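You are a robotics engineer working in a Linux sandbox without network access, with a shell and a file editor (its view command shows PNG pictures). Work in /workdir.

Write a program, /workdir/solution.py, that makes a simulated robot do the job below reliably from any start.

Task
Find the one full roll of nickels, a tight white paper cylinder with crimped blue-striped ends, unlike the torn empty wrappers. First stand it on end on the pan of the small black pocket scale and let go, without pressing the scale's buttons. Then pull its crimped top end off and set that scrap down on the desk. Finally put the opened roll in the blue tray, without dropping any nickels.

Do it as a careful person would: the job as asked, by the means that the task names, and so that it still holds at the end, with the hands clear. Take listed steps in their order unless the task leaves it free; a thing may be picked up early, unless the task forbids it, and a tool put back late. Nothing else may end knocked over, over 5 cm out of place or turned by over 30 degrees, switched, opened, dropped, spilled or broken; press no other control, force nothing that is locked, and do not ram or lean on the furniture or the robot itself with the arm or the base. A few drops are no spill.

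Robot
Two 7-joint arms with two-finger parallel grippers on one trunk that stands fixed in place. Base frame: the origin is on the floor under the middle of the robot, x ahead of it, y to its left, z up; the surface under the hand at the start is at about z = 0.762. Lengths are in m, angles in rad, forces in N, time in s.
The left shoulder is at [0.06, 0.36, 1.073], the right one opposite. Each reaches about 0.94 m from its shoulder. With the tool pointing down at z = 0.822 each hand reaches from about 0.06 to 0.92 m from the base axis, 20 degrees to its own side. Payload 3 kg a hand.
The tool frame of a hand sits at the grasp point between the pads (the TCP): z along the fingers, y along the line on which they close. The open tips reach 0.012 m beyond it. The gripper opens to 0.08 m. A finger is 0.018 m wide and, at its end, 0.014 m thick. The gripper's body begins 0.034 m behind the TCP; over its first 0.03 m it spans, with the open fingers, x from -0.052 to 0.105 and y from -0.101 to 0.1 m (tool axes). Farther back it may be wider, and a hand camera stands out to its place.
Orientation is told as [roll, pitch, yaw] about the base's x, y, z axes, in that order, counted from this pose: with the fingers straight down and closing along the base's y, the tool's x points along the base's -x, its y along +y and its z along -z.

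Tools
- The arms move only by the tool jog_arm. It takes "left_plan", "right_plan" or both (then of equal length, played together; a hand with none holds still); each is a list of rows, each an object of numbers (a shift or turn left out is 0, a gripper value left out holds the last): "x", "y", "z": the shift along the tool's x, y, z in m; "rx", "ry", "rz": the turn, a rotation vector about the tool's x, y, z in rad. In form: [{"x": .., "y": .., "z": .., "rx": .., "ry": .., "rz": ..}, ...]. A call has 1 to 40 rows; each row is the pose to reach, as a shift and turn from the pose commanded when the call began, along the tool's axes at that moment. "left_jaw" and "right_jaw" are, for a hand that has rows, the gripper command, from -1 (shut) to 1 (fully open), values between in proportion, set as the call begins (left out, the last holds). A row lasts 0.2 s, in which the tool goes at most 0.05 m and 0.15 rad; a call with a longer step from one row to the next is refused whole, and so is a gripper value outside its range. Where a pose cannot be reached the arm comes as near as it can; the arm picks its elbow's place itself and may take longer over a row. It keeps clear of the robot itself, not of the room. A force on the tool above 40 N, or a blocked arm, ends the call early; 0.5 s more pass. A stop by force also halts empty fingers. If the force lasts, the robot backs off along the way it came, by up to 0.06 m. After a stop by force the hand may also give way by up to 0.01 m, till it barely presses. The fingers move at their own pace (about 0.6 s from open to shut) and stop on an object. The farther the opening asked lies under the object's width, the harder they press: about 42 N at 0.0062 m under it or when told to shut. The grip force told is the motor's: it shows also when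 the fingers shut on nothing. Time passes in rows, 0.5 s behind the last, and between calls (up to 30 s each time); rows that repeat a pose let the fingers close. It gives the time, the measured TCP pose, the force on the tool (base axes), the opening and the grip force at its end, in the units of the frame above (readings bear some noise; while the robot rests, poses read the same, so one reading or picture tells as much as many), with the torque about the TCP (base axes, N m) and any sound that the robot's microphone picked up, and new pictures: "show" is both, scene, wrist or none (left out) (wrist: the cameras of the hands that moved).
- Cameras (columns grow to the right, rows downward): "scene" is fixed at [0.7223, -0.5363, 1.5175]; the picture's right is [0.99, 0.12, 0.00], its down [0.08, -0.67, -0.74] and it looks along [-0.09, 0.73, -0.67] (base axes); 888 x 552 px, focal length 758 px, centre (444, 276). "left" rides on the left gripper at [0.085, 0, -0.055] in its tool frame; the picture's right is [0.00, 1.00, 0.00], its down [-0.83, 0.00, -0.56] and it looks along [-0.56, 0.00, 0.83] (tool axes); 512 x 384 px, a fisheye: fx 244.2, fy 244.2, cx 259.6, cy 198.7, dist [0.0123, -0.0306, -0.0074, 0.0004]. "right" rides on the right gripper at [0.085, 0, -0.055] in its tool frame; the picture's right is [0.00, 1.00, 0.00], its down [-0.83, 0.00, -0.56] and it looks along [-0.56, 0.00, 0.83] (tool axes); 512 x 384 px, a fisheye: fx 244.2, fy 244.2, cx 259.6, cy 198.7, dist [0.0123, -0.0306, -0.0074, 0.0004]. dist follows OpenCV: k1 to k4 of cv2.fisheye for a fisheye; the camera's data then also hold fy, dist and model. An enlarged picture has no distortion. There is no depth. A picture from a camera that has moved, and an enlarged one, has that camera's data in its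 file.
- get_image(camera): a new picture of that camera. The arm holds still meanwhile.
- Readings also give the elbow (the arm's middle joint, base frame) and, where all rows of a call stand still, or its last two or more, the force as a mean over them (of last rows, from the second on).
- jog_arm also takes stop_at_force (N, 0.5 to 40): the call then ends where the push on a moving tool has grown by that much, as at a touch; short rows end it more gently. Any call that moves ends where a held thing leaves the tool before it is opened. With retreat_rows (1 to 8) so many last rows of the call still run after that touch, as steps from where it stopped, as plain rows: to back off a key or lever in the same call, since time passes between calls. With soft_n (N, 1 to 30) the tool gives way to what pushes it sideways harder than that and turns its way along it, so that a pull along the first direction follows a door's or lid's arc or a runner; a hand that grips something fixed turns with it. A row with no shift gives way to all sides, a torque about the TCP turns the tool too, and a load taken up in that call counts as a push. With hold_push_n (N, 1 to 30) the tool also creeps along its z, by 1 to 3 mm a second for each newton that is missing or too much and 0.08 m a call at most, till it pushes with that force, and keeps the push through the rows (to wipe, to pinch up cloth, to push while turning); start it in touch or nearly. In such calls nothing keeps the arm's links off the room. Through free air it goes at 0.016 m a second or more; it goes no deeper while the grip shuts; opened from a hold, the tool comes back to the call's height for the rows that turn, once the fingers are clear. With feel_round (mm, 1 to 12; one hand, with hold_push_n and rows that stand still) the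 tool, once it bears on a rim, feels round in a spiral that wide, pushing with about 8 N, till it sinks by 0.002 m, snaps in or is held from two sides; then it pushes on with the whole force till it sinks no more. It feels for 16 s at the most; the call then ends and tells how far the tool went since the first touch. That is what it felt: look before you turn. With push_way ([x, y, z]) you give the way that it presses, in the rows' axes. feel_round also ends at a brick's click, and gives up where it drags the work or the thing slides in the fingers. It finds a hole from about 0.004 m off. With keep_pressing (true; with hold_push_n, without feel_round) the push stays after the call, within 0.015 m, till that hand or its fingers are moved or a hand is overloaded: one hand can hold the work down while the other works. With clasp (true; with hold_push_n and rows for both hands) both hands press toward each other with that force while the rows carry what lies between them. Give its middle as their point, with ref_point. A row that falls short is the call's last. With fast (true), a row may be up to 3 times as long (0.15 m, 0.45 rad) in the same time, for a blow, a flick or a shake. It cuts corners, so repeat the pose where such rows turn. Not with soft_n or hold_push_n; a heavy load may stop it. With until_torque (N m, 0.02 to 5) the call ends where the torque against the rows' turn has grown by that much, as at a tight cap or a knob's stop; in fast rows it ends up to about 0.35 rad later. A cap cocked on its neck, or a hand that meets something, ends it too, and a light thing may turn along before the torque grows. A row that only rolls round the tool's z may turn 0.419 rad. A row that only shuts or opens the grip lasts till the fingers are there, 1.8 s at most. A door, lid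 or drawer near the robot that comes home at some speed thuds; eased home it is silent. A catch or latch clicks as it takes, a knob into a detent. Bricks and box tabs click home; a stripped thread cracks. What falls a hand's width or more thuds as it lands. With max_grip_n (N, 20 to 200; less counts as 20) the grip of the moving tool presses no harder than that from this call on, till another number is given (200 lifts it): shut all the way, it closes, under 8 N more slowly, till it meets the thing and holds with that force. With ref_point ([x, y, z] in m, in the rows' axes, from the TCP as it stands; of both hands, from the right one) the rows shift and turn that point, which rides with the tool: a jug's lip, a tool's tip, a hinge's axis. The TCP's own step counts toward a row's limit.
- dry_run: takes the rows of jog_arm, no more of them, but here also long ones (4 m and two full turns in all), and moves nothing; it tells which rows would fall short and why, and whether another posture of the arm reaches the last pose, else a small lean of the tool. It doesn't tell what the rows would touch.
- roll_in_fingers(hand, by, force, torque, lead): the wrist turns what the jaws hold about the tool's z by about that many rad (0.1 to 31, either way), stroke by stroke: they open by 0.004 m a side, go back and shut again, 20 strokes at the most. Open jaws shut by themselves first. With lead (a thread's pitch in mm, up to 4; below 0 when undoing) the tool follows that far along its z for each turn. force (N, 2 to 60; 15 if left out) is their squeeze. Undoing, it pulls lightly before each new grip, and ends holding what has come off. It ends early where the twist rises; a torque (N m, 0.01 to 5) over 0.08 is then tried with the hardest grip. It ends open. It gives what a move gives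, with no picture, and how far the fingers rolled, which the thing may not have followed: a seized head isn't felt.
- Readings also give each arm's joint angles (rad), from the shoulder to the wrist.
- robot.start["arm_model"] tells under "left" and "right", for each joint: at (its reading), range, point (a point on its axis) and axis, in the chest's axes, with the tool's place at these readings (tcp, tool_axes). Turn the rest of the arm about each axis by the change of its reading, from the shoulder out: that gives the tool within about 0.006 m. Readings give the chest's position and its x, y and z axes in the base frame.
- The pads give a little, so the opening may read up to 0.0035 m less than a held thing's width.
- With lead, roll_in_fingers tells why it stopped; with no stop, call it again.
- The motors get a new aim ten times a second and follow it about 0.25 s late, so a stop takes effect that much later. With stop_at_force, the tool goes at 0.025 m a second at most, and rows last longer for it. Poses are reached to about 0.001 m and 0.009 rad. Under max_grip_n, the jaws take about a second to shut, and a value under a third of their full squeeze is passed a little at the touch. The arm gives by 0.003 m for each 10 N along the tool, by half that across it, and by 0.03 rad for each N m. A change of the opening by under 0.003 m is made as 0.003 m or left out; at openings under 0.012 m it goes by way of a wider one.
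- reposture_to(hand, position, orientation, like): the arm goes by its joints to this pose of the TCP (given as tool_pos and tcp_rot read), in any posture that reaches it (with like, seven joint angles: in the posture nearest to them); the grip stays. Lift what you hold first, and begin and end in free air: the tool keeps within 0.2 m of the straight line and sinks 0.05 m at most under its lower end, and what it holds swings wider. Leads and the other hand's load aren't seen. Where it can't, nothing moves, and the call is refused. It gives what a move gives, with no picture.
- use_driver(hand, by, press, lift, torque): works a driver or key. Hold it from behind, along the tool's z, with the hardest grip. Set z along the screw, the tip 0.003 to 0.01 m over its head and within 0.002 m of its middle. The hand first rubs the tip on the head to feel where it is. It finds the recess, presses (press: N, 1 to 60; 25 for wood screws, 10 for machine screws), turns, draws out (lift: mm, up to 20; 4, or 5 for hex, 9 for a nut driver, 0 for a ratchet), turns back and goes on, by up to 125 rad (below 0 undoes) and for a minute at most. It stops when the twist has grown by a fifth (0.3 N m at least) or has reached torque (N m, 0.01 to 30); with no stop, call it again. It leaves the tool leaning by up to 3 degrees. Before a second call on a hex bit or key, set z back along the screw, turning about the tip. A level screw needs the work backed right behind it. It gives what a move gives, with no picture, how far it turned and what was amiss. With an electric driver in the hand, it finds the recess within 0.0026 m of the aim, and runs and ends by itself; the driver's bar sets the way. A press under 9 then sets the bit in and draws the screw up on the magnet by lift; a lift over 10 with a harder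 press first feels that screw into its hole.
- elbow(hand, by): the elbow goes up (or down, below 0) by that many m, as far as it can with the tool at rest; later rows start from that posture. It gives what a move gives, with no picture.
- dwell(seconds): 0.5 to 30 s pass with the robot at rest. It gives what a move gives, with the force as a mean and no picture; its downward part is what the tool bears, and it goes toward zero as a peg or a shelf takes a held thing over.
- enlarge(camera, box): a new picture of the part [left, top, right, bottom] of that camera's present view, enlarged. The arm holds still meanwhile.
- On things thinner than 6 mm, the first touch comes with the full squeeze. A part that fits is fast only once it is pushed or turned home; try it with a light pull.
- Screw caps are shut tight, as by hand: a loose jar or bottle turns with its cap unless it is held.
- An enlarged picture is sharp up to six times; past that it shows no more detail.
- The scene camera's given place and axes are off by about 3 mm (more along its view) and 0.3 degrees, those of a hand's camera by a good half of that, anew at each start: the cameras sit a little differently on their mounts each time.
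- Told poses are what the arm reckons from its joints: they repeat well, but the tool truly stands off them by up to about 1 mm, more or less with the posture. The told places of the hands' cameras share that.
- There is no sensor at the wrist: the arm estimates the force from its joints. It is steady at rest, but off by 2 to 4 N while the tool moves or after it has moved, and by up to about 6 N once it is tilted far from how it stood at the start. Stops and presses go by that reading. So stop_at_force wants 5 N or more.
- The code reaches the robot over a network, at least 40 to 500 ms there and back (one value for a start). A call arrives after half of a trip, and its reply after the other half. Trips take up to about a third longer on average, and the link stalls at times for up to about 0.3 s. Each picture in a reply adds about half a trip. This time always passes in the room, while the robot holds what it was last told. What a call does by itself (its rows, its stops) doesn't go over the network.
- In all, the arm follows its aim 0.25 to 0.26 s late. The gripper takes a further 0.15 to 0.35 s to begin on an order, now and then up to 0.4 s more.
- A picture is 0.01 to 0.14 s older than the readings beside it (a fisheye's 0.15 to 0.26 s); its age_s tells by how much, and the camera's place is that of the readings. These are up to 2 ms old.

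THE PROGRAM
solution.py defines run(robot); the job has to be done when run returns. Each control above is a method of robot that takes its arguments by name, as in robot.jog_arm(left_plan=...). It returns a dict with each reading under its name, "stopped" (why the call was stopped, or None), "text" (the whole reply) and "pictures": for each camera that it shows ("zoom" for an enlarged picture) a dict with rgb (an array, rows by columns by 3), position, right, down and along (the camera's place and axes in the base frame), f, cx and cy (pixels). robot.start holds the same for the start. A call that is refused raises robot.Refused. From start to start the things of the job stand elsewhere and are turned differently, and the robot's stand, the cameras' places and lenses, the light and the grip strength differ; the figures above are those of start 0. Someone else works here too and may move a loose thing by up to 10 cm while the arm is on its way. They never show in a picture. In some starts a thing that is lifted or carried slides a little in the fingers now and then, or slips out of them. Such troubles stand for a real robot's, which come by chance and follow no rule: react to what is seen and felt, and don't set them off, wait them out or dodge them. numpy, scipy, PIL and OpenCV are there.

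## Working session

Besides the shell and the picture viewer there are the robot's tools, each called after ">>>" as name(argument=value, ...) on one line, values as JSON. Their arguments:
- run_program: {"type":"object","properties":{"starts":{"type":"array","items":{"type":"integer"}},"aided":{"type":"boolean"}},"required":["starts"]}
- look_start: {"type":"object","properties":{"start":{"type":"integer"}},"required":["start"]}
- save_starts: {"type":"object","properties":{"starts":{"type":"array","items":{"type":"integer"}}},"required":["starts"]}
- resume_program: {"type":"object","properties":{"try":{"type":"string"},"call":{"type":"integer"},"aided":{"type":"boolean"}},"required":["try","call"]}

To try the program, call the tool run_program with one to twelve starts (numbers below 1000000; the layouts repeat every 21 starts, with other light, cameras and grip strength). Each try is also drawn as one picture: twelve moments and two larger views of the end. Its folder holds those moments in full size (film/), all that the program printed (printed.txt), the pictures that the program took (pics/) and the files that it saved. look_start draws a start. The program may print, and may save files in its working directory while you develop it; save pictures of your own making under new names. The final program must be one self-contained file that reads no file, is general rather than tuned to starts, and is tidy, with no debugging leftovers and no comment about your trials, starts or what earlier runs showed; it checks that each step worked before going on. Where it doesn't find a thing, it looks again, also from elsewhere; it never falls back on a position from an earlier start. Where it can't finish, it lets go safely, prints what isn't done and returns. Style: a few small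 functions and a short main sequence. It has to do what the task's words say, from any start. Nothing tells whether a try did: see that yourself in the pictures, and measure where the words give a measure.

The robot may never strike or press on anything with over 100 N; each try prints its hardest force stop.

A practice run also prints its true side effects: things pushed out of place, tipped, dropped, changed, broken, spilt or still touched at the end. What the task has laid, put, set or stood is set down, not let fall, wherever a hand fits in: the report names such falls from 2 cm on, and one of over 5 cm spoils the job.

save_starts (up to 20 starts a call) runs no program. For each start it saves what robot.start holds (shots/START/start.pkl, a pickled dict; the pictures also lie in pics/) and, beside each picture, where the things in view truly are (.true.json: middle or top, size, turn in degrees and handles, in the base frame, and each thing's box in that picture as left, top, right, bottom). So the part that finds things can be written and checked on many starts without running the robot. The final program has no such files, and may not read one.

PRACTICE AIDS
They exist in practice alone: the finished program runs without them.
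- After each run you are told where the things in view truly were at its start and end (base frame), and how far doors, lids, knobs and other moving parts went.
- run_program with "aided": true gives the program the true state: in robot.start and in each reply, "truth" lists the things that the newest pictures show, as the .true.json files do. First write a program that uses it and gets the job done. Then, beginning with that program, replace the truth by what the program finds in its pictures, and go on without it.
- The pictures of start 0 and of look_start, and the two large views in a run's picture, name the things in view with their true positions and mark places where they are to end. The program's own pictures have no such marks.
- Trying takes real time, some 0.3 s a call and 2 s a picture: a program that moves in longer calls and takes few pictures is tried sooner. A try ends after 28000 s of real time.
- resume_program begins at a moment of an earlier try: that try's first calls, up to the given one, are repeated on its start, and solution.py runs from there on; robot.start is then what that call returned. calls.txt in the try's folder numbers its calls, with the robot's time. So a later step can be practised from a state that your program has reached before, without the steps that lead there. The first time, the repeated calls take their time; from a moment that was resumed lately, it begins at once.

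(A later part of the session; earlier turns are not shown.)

```bash
cd /workdir && cat dev/main.py
```

```text
"""Weigh a roll of nickels, pull its crimped end off and stand it in the blue tray.

The right hand holds the roll upright throughout; the left hand looks on and pulls the end off.
Things are found by fitting their shapes to the pictures. A roll is six numbers: its centre and
the unit vector to its top. The place of the pan or the tray is (x, y, yaw).
"""
import cv2
import numpy as np
from scipy.spatial.transform import Rotation

HANDS = ('left', 'right')
LEFT, UP = np.array([0.0, 1.0, 0.0]), np.array([0.0, 0.0, 1.0])
RIGHT_SHOULDER = np.array([0.06, -0.36])
HANDY = np.array([0.5, 0.2, 0.762])  # where the left hand works with ease
DESK, TRAY_FLOOR, TRAY_RIM, PAN = 0.762, 0.767, 0.790, 0.780  # heights
RADIUS, LENGTH, BAND, STRIPES = 0.0114, 0.0794, 0.005, 18  # the roll and its striped ends
BUTTON = (-0.072, 0.028)  # the scale's green button, from the middle of its pan
STANDPOINTS = {'left': ((0.50, 0.30, 72), (0.46, 0.16, 88), (0.58, 0.16, 72), (0.44, 0.34, 88)),  # x, y, pitch
               'right': ((0.50, -0.18, 72), (0.46, -0.10, 88), (0.62, -0.10, 72), (0.60, -0.32, 72))}
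TRIES = 5
RANDOM = np.random.default_rng(0)


class Setback(Exception):
    """A step did not work and may be tried again."""


# ---------------------------------------------------------------- geometry

def unit(v):
    return v / np.maximum(np.linalg.norm(v, axis=-1, keepdims=True), 1e-9)


def apart(a, b):
    return np.linalg.norm(a[:2] - b[:2])


def heading(azimuth):
    return np.array([np.cos(np.radians(azimuth)), np.sin(np.radians(azimuth)), 0.0])


def outward(point):
    """Azimuth in degrees from the right shoulder to a point."""
    x, y = point[:2] - RIGHT_SHOULDER
    return np.degrees(np.arctan2(y, x))


def pointing(azimuth, pitch):
    """Tool axes for fingers that point `pitch` degrees below level, with the camera underneath."""
    cos, sin = np.cos(np.radians(pitch)), np.sin(np.radians(pitch))
    x, z = -sin * heading(azimuth) - cos * UP, cos * heading(azimuth) - sin * UP
    return np.c_[x, np.cross(z, x), z]


def foot_of(roll):
    return roll[:3] - roll[3:] * LENGTH / 2


def lean_of(roll):
    return np.degrees(np.arccos(np.clip(roll[5], -1, 1)))


def grid(xs, ys, z):
    return np.stack(np.broadcast_arrays(xs[:, None], ys, z), -1)


def placed(places, points):
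    """Points given in a flat thing's own frame, for each of its places."""
    points = np.asarray(points)
    flat = places[:, :1] + 1j * places[:, 1:2] + np.exp(1j * places[:, 2:]) * (points[:, 0] + 1j * points[:, 1])
    return np.stack(np.broadcast_arrays(flat.real, flat.imag, points[:, 2]), -1)


def border(half_x, half_y, z):
    return [(half_x * a, half_y * b, z)
            for s in np.linspace(-0.8, 0.8, 6) for a, b in ((s, -1), (s, 1), (-1, s), (1, s))]


# ---------------------------------------------------------------- the robot

class Bot:
    """The robot in base-frame terms, with what is known of the roll and the tray."""

    def __init__(self, robot):
        self.robot, self.reply = robot, robot.start
        self.aim = {hand: self.pose(hand) for hand in HANDS}
        self.views = {name: (picture, self.aim.get(name)) for name, picture in robot.start['pictures'].items()}
        self.heard = ''
        self.tray = None
        self.standing = None  # the roll where it last stood
        self.grip = None  # the roll in the right tool's frame
        self.ends = 2  # the striped ends that the roll has
        self.pinch_height = 0.005  # of the left grasp point above the roll's top

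    def pose(self, hand):
        axes = Rotation.from_euler('xyz', self.reply[hand + '_tcp_rot']).as_matrix() @ np.diag([-1.0, 1.0, -1.0])
        return np.array(self.reply[hand + '_tool_pos']), axes

    def holds(self, hand):
        return self.reply[hand + '_grip_force'] > 8 and 0.012 < self.reply[hand + '_finger_gap'] < 0.028

    def follow(self, paths, **options):
        """Take hands through rows of base-frame shifts and turns; tell whether they got to the end."""
        for hand, path in paths.items():
            origin, axes = self.aim[hand]
            rows = (path.reshape(-1, 3) @ axes).reshape(-1, 6).tolist()
            options[hand + '_plan'] = [dict(zip(('x', 'y', 'z', 'rx', 'ry', 'rz'), row)) for row in rows]
        self.reply = self.robot.jog_arm(**{key: value for key, value in options.items() if value is not None})
        self.heard += ''.join(line for line in self.reply['text'].splitlines() if line.startswith('heard'))
        for hand, path in paths.items():
            origin, axes = self.aim[hand]
            self.aim[hand] = origin + path[-1, :3], Rotation.from_rotvec(path[-1, 3:]).as_matrix() @ axes
        short = max(np.linalg.norm(self.pose(hand)[0] - self.aim[hand][0]) for hand in paths)
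        if self.reply['stopped'] or short > 0.008:
            self.aim = {hand: self.pose(hand) for hand in HANDS}
            return False
        return True

    def move(self, hand, position, axes=None, step=0.035, pause=0, jaw=None, stop=None):
        """Go straight to a pose, and tell whether the hand got there."""
        shift = position - self.aim[hand][0]
        turn = np.zeros(3) if axes is None else Rotation.from_matrix(axes @ self.aim[hand][1].T).as_rotvec()
        count = int(min(max(np.linalg.norm(shift) / step, np.linalg.norm(turn) / 0.09) + 1, 40 - pause))
        path = np.outer(np.minimum(np.arange(1, count + pause + 1) / count, 1), np.r_[shift, turn])
        return self.follow({hand: path}, stop_at_force=stop, **{hand + '_jaw': jaw})

    def shift(self, hand, by, **options):
        return self.move(hand, self.aim[hand][0] + by, **options)

    def jaws(self, hand, opening):
        self.shift(hand, 0, jaw=opening, pause=5)

    def look(self, camera):
        return prepared(self.robot.get_image(camera=camera)['pictures'][camera])

    def camera(self, name):
        """A camera's data at the present pose, without taking a picture."""
        picture, then = self.views[name]
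        if then is None:
            return picture
        position, axes = self.pose(name)
        turn = axes @ then[1].T
        return dict(picture, position=position + turn @ (picture['position'] - then[0]),
                    **{key: turn @ picture[key] for key in ('right', 'down', 'along')})

    def zoom(self, name, point, radius):
        """An enlarged picture of a ball round a point, or None if that is out of view."""
        camera = self.camera(name)
        size = np.array(camera['rgb'].shape[1::-1])
        middle = np.ravel(pixels(camera, point[None]))
        half = camera['f'] * np.arctan(radius / np.linalg.norm(point - camera['position']))
        if (middle < 0).any() or (middle > size).any():
            return None
        box = np.r_[np.maximum(middle - half, 0), np.minimum(middle + half, size)].astype(int).tolist()
        return prepared(self.robot.enlarge(camera=name, box=box)['pictures']['zoom'])

    def held(self):
        position, axes = self.pose('right')
        return np.r_[position + axes @ self.grip[:3], axes @ self.grip[3:]]

    def note_held(self, roll):
        """Remember how the roll sits in the right hand; the pads centre it sideways."""
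        position, axes = self.pose('right')
        self.grip = np.r_[(roll[:3] - position) @ axes * [1, 0, 1], unit(roll[3:] @ axes * [1, 0, 1])]


# ---------------------------------------------------------------- seeing

def prepared(picture):
    return dict(picture, log=np.log(cv2.GaussianBlur(np.float32(picture['rgb']), (0, 0), 0.7) + 10))


def pixels(picture, points):
    """Where points show in a picture; those behind the gripper's body or fingers fall far outside."""
    axes = np.float32([picture['right'], picture['down'], picture['along']])
    x, y, z = np.moveaxis(np.float32(points - picture['position']) @ axes.T, -1, 0)
    if picture.get('model') == 'fisheye':
        off_axis = np.maximum(np.hypot(x, y), 1e-9)
        angle = np.minimum(np.arctan2(off_axis, z), 1.4)
        scale = angle * np.polyval(np.float32([*picture['dist'][::-1], 1]), angle ** 2) / off_axis
    else:
        scale = 1 / np.maximum(z, 1e-4)
    hidden = (y > 0.78 * z) | (y > 0.25 * z) & (y < 0.55 * z) & picture.get('between_fingers', False)
    scale = picture['f'] * np.where(hidden, 1e4, scale)
    return np.float32(picture['cx'] + x * scale), np.float32(picture['cy'] + y * scale)


def colours(picture, points):
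    """Logarithmic colours at a table of points, NaN where they are out of sight."""
    return cv2.remap(picture['log'], *pixels(picture, points), cv2.INTER_LINEAR, borderValue=(np.nan,) * 3)


def soft(contrast, scale):
    return np.nan_to_num(np.tanh(contrast / scale))


def blue(seen):
    return np.clip(np.nan_to_num(seen[..., 2] - seen[..., 0] - 0.1) / 0.25, 0, 1)


def green(seen):
    return np.clip(np.nan_to_num(seen[..., 1] - np.maximum(seen[..., 0], seen[..., 2])) / 0.12, 0, 1)


def climb(score, start, spread, rounds):
    """Maximise score(guesses, tolerance) by the cross-entropy method, with a shrinking tolerance."""
    mean, cover = start, np.diag(np.square(spread))
    for k in range(rounds):
        guesses = RANDOM.multivariate_normal(mean, cover, 400, method='eigh')
        scores = score(guesses, 0.003 * 0.8 ** k)
        best = guesses[np.argsort(-scores)[:30]]
        mean, cover = best.mean(0), 0.8 * np.cov(best.T) + 0.3 * cover
    return mean, scores.max()


def on_roll(picture, rolls, along, across, front):
    """Colours at points along each roll's axis, across it and toward the camera."""
    centres, axes = rolls[:, :3], unit(rolls[:, 3:])
    side = unit(np.cross(axes, picture['position'] - centres))
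    local = np.stack(np.broadcast_arrays(along[:, None], across, front), -1)
    points = centres[:, None] + local.reshape(-1, 3) @ np.stack([axes, side, np.cross(side, axes)], 1)
    return colours(picture, points).reshape(len(rolls), *local.shape)


def roll_outline(picture, rolls, margin):
    """How sharply both long sides stand out, and how mottled the paper and the ground beside it are."""
    across = np.array([-RADIUS - margin, RADIUS + margin, -RADIUS + margin, RADIUS - margin])
    seen = on_roll(picture, rolls, np.linspace(-0.036, 0.036, 16), across, 0)
    outside, inside = seen[:, :, :2], seen[:, :, 2:]
    sharp = np.sqrt(soft(np.linalg.norm(outside - inside, axis=-1), 0.6).mean(1).prod(1))
    mottled = sum(np.linalg.norm(part.std((1, 2)), axis=-1) for part in (outside[:, :8], inside[:, 3:-3]))
    return sharp, np.tanh(np.nan_to_num(mottled, nan=9) / 0.8)


def roll_bands(picture, rolls, margin):
    """How purely striped the foot and the top are, and how much darker than the paper between."""
    turn = np.linspace(-2.5, 2.5, 20, endpoint=False) * 2 * np.pi / STRIPES
    inset = np.array([BAND / 2, BAND - min(margin, 0.002), BAND + margin, 0.014])
    along = np.r_[inset - LENGTH / 2, LENGTH / 2 - inset]
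    rings = on_roll(picture, rolls, along, RADIUS * np.sin(turn), RADIUS * np.cos(turn))[..., 0].reshape(-1, 2, 4, 20)
    purity = np.nan_to_num(np.abs(rings @ np.exp(1j * STRIPES * turn)) / 10 / (np.sqrt(2) * rings.std(-1) + 0.05))
    level = rings.mean(-1)
    return purity[..., :3] @ [0.5, 0.5, -0.5], soft(level[..., 3] - level[..., 0], 0.3).mean(1)


def fit_roll(picture, guess, ends, lean):
    """The roll near a guess, or None unless it shows its outline and so many striped ends."""
    finest = 1.3 * np.linalg.norm(guess[:3] - picture['position']) / picture['f']

    def score(rolls, tolerance):
        margin = max(tolerance, finest)
        stripes, dark = roll_bands(picture, rolls, margin)
        sharp = roll_outline(picture, rolls, margin)[0]
        return sharp + np.maximum(stripes, 0.3).mean(1) + 0.5 * dark * (tolerance > 0.0015)

    for shift in (0.006, 0.003, 0.012):
        roll = climb(score, guess, np.repeat([shift, lean], 3), 18)[0]
        roll = np.r_[roll[:3], unit(roll[3:])]
        stripes = roll_bands(picture, roll[None], finest)[0][0]
        if stripes[:ends].min() > 0.42 and roll_outline(picture, roll[None], finest + 0.0003)[0][0] > 0.28:
            return roll
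    return None


def close_look(bot, camera, guess, ends, between_fingers=False, lean=0.07):
    picture = bot.zoom(camera, guess[:3], 0.06)
    return picture and fit_roll(dict(picture, between_fingers=between_fingers), guess, ends, lean)


def spot_roll(bot, camera):
    """The roll where it last stood, or else a plain standing cylinder that proves to have its stripes."""
    roll = None if bot.standing is None else close_look(bot, camera, bot.standing, bot.ends)
    if roll is not None:
        return roll
    picture = bot.look(camera)
    centres = grid(np.arange(0.35, 1.0, 0.003), np.arange(-0.55, 0.55, 0.003), DESK + LENGTH / 2).reshape(-1, 3)
    rolls = np.c_[centres, np.tile(UP, (len(centres), 1))]
    scores = np.concatenate([np.subtract(*roll_outline(picture, part, 0.004)) for part in np.array_split(rolls, 20)])
    for _ in range(4):
        guess = rolls[scores.argmax()]
        roll = close_look(bot, camera, guess, bot.ends)
        if roll is not None:
            return roll
        scores[np.linalg.norm(centres - guess[:3], axis=1) < 0.025] = -np.inf
    return None


def tray_score(picture, places, tolerance):
    """A blue rectangle of the tray's size."""
    inside, outside, floor = (blue(colours(picture, placed(places, border(0.063 + grow, 0.048 + grow, TRAY_RIM))))
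                              for grow in (-0.003 - tolerance, 0.003 + tolerance, -0.025))
    return 0.8 * (inside * (1 - outside)).mean(1) + 0.2 * floor.mean(1)


def scale_score(picture, places, tolerance):
    """A green button, a bright display and a square pan that is brighter than the case round it."""
    def seen(points):
        return colours(picture, placed(places, points))

    button = green(seen([(BUTTON[0] + a, BUTTON[1] + b, 0.775) for a in (-0.003, 0.003) for b in (-0.004, 0.004)]))
    display, before, behind = (seen([(a, b, 0.774) for b in (-0.015, 0, 0.015)])[..., 1]
                               for a in (-0.054, -0.064, -0.044))
    pan, case = (seen(border(half, half, PAN))[..., 1] for half in (0.032 - tolerance, 0.036))
    marks = button, soft(display - np.maximum(before, behind), 0.3), soft(pan - case, 0.3)
    return sum(mark.mean(1) for mark in marks) / 3


def fit_flat(picture, score, colour, mark, least):
    """The place of a flat thing that shows a colour at a mark of its own, or None."""
    points = grid(np.arange(0.3, 1.0, 0.002), np.arange(-0.55, 0.55, 0.002), PAN)
    spots = points[cv2.blur(colour(colours(picture, points)), (3, 3)) > 0.5]
    if not len(spots):
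        return None
    places = np.c_[RANDOM.choice(spots, 20000)[:, :2], RANDOM.uniform(-np.pi, np.pi, 20000)]
    places[:, :2] = placed(places, [(-mark[0], -mark[1], 0)])[:, 0, :2]
    start = places[score(picture, places, 0.004).argmax()]
    place, best = climb(lambda guesses, tolerance: score(picture, guesses, tolerance), start, [0.004, 0.004, 0.08], 8)
    return place if best > least else None


def spot_tray(bot, camera):
    return fit_flat(bot.look(camera), tray_score, blue, (0, 0), 0.6)


def spot_scale(bot, camera):
    return fit_flat(bot.look(camera), scale_score, green, BUTTON, 0.7)


def cluttered(picture, points):
    """Which of a table of points on the desk show anything but bare wood."""
    seen = colours(picture, points)
    edges = cv2.morphologyEx(seen, cv2.MORPH_GRADIENT, np.ones((3, 3))).max(-1)
    return (edges > 0.45) | (seen[..., 0] - seen[..., 1] > 0.8) | (blue(seen) > 0.5) | np.isnan(seen[..., 0])


def spot_bare_desk(bot, camera):
    """A point of bare wood to the left of the held roll, with room for the hand behind it."""
    points = grid(np.arange(0.36, 0.74, 0.004), np.arange(-0.3, 0.56, 0.004), DESK)
    free = cv2.dilate(np.uint8(cluttered(bot.look(camera), points)), np.ones((21, 48)), anchor=(12, 10)) == 0
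    distance = np.linalg.norm(points - HANDY, axis=-1)
    free &= (points[..., 1] > bot.held()[1] + 0.13) & (distance < 0.2)
    return points[free][distance[free].argmin()] if free.any() else None


def cameras(bot, hand, first):
    """Cameras to look with: the first ones as they stand, then a hand's from one standpoint after another."""
    yield from first
    for x, y, pitch in STANDPOINTS[hand]:
        bot.move(hand, np.array([x, y, 1.04]), pointing(0, pitch))
        yield from (hand, 'scene')


def find(bot, what, spot, hand, first=()):
    for camera in cameras(bot, hand, first):
        found = spot(bot, camera)
        if found is not None:
            return found
    raise Setback(f'the {what} was not found')


def find_roll(bot):
    bot.standing = find(bot, 'standing roll', spot_roll, 'right', () if bot.standing is None else HANDS[::-1])
    return bot.standing


def scale_again(bot):
    return find(bot, 'scale', spot_scale, 'left', ['right'])


def tray_again(bot):
    if bot.holds('right'):
        bot.move('left', foot_of(bot.held()) + 0.14 * LEFT + 0.17 * UP, pointing(-90, 60))
    bot.tray = find(bot, 'tray', spot_tray, 'left', ['left'])
    return bot.tray


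# ---------------------------------------------------------------- handling

def release(bot, hand):
    """Open the fingers, draw them back along their length and lift the hand clear."""
    bot.jaws(hand, 0.4)
    bot.shift(hand, -0.06 * bot.aim[hand][1][:, 2], step=0.012)
    bot.shift(hand, 0.06 * UP, step=0.02)


def touch_down(bot, hand, position, axes):
    """Lower the load gently until it meets the ground near the given pose, and let go of it there."""
    bot.move(hand, position + 0.007 * UP, axes, step=0.008)
    for _ in range(3):
        bot.move(hand, position - 0.010 * UP, axes, step=0.001, stop=5)
        if bot.reply['stopped'] and bot.pose(hand)[0][2] < position[2] + 0.005 and bot.holds(hand):
            return
    bot.shift(hand, 0.05 * UP, step=0.012)
    raise Setback(f'the {hand} hand felt no ground where it should')


def reach_round(bot, roll, pitch, height):
    """Bring the open fingers round the standing roll, looking at it anew on the way."""
    azimuth = outward(roll)
    axes = pointing(azimuth, pitch)
    for back in (0.13, 0.06, 0):
        grip = foot_of(roll) + height * roll[3:] - 0.006 * heading(azimuth)
        if not bot.move('right', grip - back * axes[:, 2], axes, step=0.035 if back else 0.015, jaw=0.5):
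            raise Setback('the roll is out of reach')
        seen = close_look(bot, 'right', roll, bot.ends if back else 1)
        if seen is None or (not back and apart(seen, roll) > 0.008):
            raise Setback('the roll is no longer where it was')
        if back:
            roll = seen if lean_of(seen) > 2.5 else np.r_[seen[:3], UP]
    return roll


def hold_roll(bot, pitch=40, height=0.050):
    """Have the roll in the right hand, gripped so high above its foot."""
    if bot.holds('right'):
        return
    roll = reach_round(bot, find_roll(bot), pitch, height)
    bot.jaws('right', -1)
    bot.note_held(roll)
    bot.shift('right', 0.035 * UP, step=0.012)
    check_grip(bot)


def check_grip(bot):
    """Make sure that the roll is still held, and take note if it has slid in the fingers."""
    roll = bot.held()
    seen = close_look(bot, 'right', roll, 1, between_fingers=True, lean=0.1) if bot.holds('right') else None
    if seen is None:
        raise Setback('the roll is not seen in the fingers')
    turned = np.linalg.norm(seen[3:] - roll[3:]) > 0.12
    if turned or abs(foot_of(seen)[2] - foot_of(roll)[2]) > 0.002:
        axis = seen[3:] if turned else roll[3:]
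        bot.note_held(np.r_[foot_of(seen) + axis * LENGTH / 2, axis])


def upright_pose(bot, place, level, azimuth):
    """The right hand's pose that has the held roll upright with its foot at a place and level."""
    pitch = np.degrees(np.arctan2(-bot.grip[5], -bot.grip[3]))
    axes = pointing(azimuth, np.clip(pitch, 38, 65))
    return np.r_[place[:2], level] - axes @ foot_of(bot.grip), axes


def hover(bot, place, level, azimuth, look_again):
    """Carry the roll over a place, until a fresh look agrees that the place is still there."""
    for _ in range(TRIES):
        arrived = bot.move('right', *upright_pose(bot, place, level, azimuth), step=0.018)
        check_grip(bot)
        if not arrived:
            raise Setback('the way is blocked or out of reach')
        aimed, place = place, look_again(bot)
        if apart(place, aimed) < 0.015:
            return place
    raise Setback('the place keeps changing')


def stand_down(bot, place, level, azimuth):
    touch_down(bot, 'right', *upright_pose(bot, place, level, azimuth))
    bot.standing = bot.held()
    release(bot, 'right')


def measure_grip(bot):
    """Place the held roll with both hands' cameras; tell whether it sits well for opening."""
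    bot.move('left', foot_of(bot.held()) + 0.07 * LEFT + 0.11 * UP, pointing(-90, 43), jaw=0.2)
    by_left = close_look(bot, 'left', bot.held(), 2)
    by_right = None if by_left is None else close_look(bot, 'right', by_left, 1, between_fingers=True, lean=0)
    if by_right is None:
        raise Setback('the top of the roll cannot be made out')
    bot.note_held((by_left + by_right) / 2)
    roll = bot.held()
    return lean_of(roll) < 5 and 0.043 < bot.pose('right')[0][2] - foot_of(roll)[2] < 0.056


def pinch_and_pull(bot):
    """Pinch the roll's top with the left finger tips and pull it clear; tell whether it came off.

    Both hands sink as the end comes free, so that the bared coins settle softly on the roll.
    """
    roll = bot.held()
    pinch = roll[:3] + (LENGTH / 2 + bot.pinch_height) * roll[3:] + 0.0035 * LEFT
    if bot.move('left', pinch + 0.03 * LEFT, step=0.015) and bot.move('left', pinch, step=0.005, stop=8):
        bot.jaws('left', -1)
    if bot.holds('left') and bot.shift('left', 0.011 * roll[3:], step=0.001, stop=18):
        down = np.r_[-UP, 0, 0, 0]
        bot.follow({'left': np.outer([0.049, 0.088, 0.136], down), 'right': np.outer([0.049, 0.098, 0.147], down)})
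    return 'pop' in bot.heard and bot.holds('left')


# ---------------------------------------------------------------- the job

def stand_on_scale(bot):
    pan = find(bot, 'scale', spot_scale, 'left')
    if bot.tray is None:
        bot.tray = find(bot, 'tray', spot_tray, 'right')
    hold_roll(bot, pitch=50, height=0.053)
    azimuth = outward(pan)
    pan = hover(bot, pan, PAN + 0.03, azimuth, scale_again)
    stand_down(bot, pan, PAN - 0.002, azimuth)
    if apart(find_roll(bot), scale_again(bot)) > 0.025:
        raise Setback('the roll is not on the pan')


def pull_end_off(bot):
    hold_roll(bot)
    hover(bot, bot.tray, TRAY_RIM + 0.19, 90, tray_again)
    if not measure_grip(bot):
        stand_on_scale(bot)
        raise Setback('the roll needs a fresh grip')
    if not pinch_and_pull(bot):
        bot.pinch_height += 0.003 if bot.reply['stopped'] or bot.holds('left') else -0.003
        release(bot, 'left')
        raise Setback('the end did not come off')
    bot.ends = 1
    bot.shift('left', -0.05 * bot.aim['left'][1][:, 2], step=0.008)


def set_scrap_down(bot):
    if not bot.holds('left'):
        raise Setback('the scrap is neither in the fingers nor seen on the desk')
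    spot = find(bot, 'bare desk', spot_bare_desk, 'left')
    axes = pointing(-90, 60)
    bot.move('left', spot + 0.12 * UP, axes)
    bot.move('left', spot + 0.04 * UP, axes, step=0.02)
    touch_down(bot, 'left', spot + 0.019 * UP, axes)
    release(bot, 'left')
    near = np.arange(-0.024, 0.025, 0.004)
    if cluttered(bot.look('left'), spot + grid(near, near, 0)).mean() < 0.1:
        raise Setback('the scrap is not seen on the desk')


def stand_in_tray(bot):
    if bot.holds('right'):
        stand_down(bot, hover(bot, bot.tray, TRAY_RIM + 0.012, 90, tray_again), TRAY_FLOOR, 90)
    if apart(find_roll(bot), tray_again(bot)) > 0.04:
        hold_roll(bot)
        raise Setback('the roll is not in the tray')


def attempt(bot, step):
    """Try a step a few times; return None once it has worked, else the last reason why not."""
    for _ in range(TRIES):
        try:
            return step(bot)
        except (Setback, bot.robot.Refused) as setback:
            reason = str(setback)
        for hand in HANDS:
            if not bot.holds(hand) and bot.aim[hand][0][2] < 0.9:
                release(bot, hand)
    return reason


def let_go(bot):
    """Lower whatever is still held until it rests, and leave it there."""
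    for hand in HANDS:
        if bot.holds(hand):
            bot.move(hand, np.r_[bot.aim[hand][0][:2], DESK], step=0.005, stop=9)
            release(bot, hand)


def run(robot):
    bot = Bot(robot)
    steps = [stand_on_scale, pull_end_off, set_scrap_down, stand_in_tray]
    for done, step in enumerate(steps):
        reason = attempt(bot, step)
        if reason:
            let_go(bot)
            print('Not done:', ', '.join(rest.__name__.replace('_', ' ') for rest in steps[done:]), '-', reason)
            return
    print('All steps taken, but something was heard to fall.' if 'thud' in bot.heard else 'Done.')
```

```bash
cd /workdir && cat dev/tail.py && cat dev/stacks.py && cat dev/quiet.py && cat dev/sheet.py && ls runs | tail -20
```

```text
# ---- dev logging
import pickle as _pk, sys as _sys, traceback as _tb, inspect as _ins
np.set_printoptions(precision=4, suppress=True, linewidth=220)
_LOG = []
_OUT = None
def _p(*a): print(*a, file=_OUT)
class _Proxy:
    def __init__(s, r):
        s._r = r; s.start = r.start; s.Refused = r.Refused; s.last = r.start; s.n = 0; s.T = {}
        s._log('start', r.start)
    def _log(s, tag, r):
        for cam, p in r['pictures'].items():
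            q = dict(p); q['rgb'] = cv2.imencode('.png', p['rgb'])[1]
            ps = {h: (np.array(s.last[h+'_tool_pos']), Rotation.from_euler('xyz', s.last[h+'_tcp_rot']).as_matrix() @ np.diag([-1., 1, -1])) for h in HANDS}
            _LOG.append(dict(tag=tag, cam=cam, pic=q, truth=r.get('truth'), n=s.n, **ps))
        T = {t['name']: t for t in r.get('truth') or []}; s.T.update(T)
        return [(n[:7], T[n].get('centre') or T[n].get('top'), T[n].get('tilt')) for n in ('nickel roll', 'crimped wrapper end', 'coin tray', 'scale pan') if n in T]
    def __getattr__(s, name):
        def call(**k):
            st = [f.function for f in _ins.stack(0) if f.function not in ('call', 'follow', 'move', 'shift', 'look', 'zoom', 'attempt', 'run', '_run', '<lambda>', 'close_look')]
            st = st[:st.index('<module>')] if '<module>' in st else st
            st = [f for f in st if f in globals() or f == 'jaws']
            tag = '.'.join(st[::-1])
            r = getattr(s._r, name)(**k); s.n += 1
            if name == 'jog_arm':
                s.last = r; h = 'left' if 'left_plan' in k else 'right'
                _p(s.n, r['time'], tag, h, r[h+'_tool_pos'], 'gap', r[h+'_finger_gap'], r[h+'_grip_force'], 'F', r['left_wrist_force'], r['right_wrist_force'], r['stopped'] or '', [l for l in r['text'].split('\n') if l.startswith('heard')] or '')
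            elif 'pictures' in r:
                _p(s.n, '   pic', tag, k.get('camera'), s._log(tag + ':' + k.get('camera', ''), r))
            return r
        return call
def _wrap(name):
    f = globals()[name]
    def g(*a, **k):
        r = f(*a, **k); _p('      ->', name, r); return r
    globals()[name] = g
for _n in ('fit_roll', 'fit_flat', 'spot_bare_desk'): _wrap(_n)
def _sb(self, *a):
    Exception.__init__(self, *a); _p('SETBACK', *a); print('setback', *a)
Setback.__init__ = _sb
_run = run
def run(robot):
    global _OUT
    _OUT = open('out.txt', 'w', buffering=1)
    try: _run(_Proxy(robot))
    finally: _pk.dump(_LOG, open('log.pkl', 'wb'))
_cl = cluttered
def cluttered(picture, points):
    r = _cl(picture, points)
    if r.size < 400: _p('      scrap', r.mean(), 'beside', _cl(picture, points + [0.05, 0, 0]).mean(), _cl(picture, points - [0.05, 0, 0]).mean())
    return r
# contact sheet of the coin stack after release in the tray (cropped, upright) + one-line summaries
import sys,pickle,cv2,numpy as np,glob,re
ims=[]
for d in sorted(f for a in sys.argv[1:] for f in glob.glob(f'/workdir/runs/{a}*')):
    L=pickle.load(open(d+'/log.pkl','rb')); out=open(d+'/out.txt').read()
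    es=[e for e in L if e['tag'].startswith(('stand_in_tray.stand_down','stand_in_tray.find_roll'))]
    print(d.split('/')[-1], re.findall(r'heard: [a-z, ]+',out), re.findall(r'SETBACK (.*)',out))
    if not es: continue
    im=cv2.imdecode(es[0]['pic']['rgb'],1)[::-1,::-1,::-1]; h,w=im.shape[:2]
    im=cv2.resize(im[int(.1*h):int(.92*h),int(.28*w):int(.72*w)],(200,372),interpolation=cv2.INTER_AREA).copy()
    cv2.putText(im,d.split('start')[-1],(3,14),0,0.5,(0,255,255),1);ims.append(im)
n=min(len(ims),6); ims+=[np.zeros_like(ims[0])]*(-len(ims)%n)
cv2.imwrite('/tmp/s.png',np.vstack([np.hstack(ims[i:i+n]) for i in range(0,len(ims),n)]))
import sys,re,glob,numpy as np
np.set_printoptions(precision=1,suppress=True,linewidth=200)
for d in sorted(f for a in sys.argv[1:] for f in glob.glob(f'/workdir/runs/{a}*')):
    tcp={};tag='';first=[];grips=[];trays=[];pans=[];stops=[]
    for l in open(d+'/out.txt'):
        m=re.match(r'\d+ [\d.]+ (\S+) (left|right) \[([^\]]*)\]',l)
        if m:
            tcp[m[2]]=np.array(m[3].split(','),float)
            if 'touch_down' in m[1] and 'stopped' in l: stops.append(round(1000*tcp[m[2]][2]))
            continue
        m=re.match(r'\d+ +pic (\S+)',l)
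        if m: tag=m[1];continue
        m=re.match(r' +-> (\w+) \[([^\]]*)\]',l)
        if m:
            v=np.array(m[2].split(),float)
            if m[1]=='fit_roll':
                if tag.startswith('stand_on_scale.hold_roll') and 'check' not in tag: first.append(v[:2])
                if 'check_grip' in tag: grips.append(round(1000*(tcp['right'][2]-(v[2]-v[5]*.0397)),1))
            elif 'spot_tray' in tag: trays.append(v[:2])
            elif 'spot_scale' in tag: pans.append(v[:2])
    sp=lambda a:round(1000*np.ptp(np.array(a),axis=0).max())
    print(d.split('/')[-1],'roll',sp(first),'tray',sp(trays),'pan',sp(pans),'grip',*grips,'stops',*stops)
import sys,pickle,cv2,numpy as np
# sheet.py out cols size tagspec dirs...
out=sys.argv[1];cols=int(sys.argv[2]);sz=int(sys.argv[3]);tags=sys.argv[4].split(',');ims=[]
for d in sys.argv[5:]:
    for e in pickle.load(open(d+'/log.pkl','rb')):
        if e['tag'] in tags or e['tag']+'/'+e['cam'] in tags:
            im=cv2.imdecode(e['pic']['rgb'],1)[...,::-1].copy();s=sz/im.shape[1]
            im=cv2.resize(im,None,fx=s,fy=s,interpolation=cv2.INTER_AREA)
            cv2.putText(im,d.split('start')[-1]+' '+e['tag'],(3,12),0,0.4,(0,255,255),1);ims.append(im)
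h=max(i.shape[0] for i in ims);rows=(len(ims)+cols-1)//cols
M=np.zeros((rows*h,cols*sz,3),np.uint8)
for k,i in enumerate(ims):M[k//cols*h:k//cols*h+i.shape[0],k%cols*sz:k%cols*sz+sz]=i
cv2.imwrite(out,M)
021_start17
022_start17
023_start17
024_start16
025_start18
025_start19
025_start20
025_start21
025_start22
025_start23
026_start10373
026_start1040
026_start2077
026_start3114
026_start4151
026_start5188
026_start6225
026_start7262
026_start8299
026_start9336
```

```bash
cd /workdir && sed -i 's/"""Lower the load gently until it meets the ground near the given pose, and let go of it there."""/"""Lower the load gently until it meets the ground near the given pose."""/' dev/main.py && cp dev/main.py dev/main_v3.py && cat dev/main.py dev/tail.py > solution.py && python3 -c "
import ast;ast.parse(open('solution.py').read())
print([(n,n%21) for n in (21001,21009,21014,21020,21006,21017)])"
```

```text
[(21001, 1), (21009, 9), (21014, 14), (21020, 20), (21006, 6), (21017, 17)]
```

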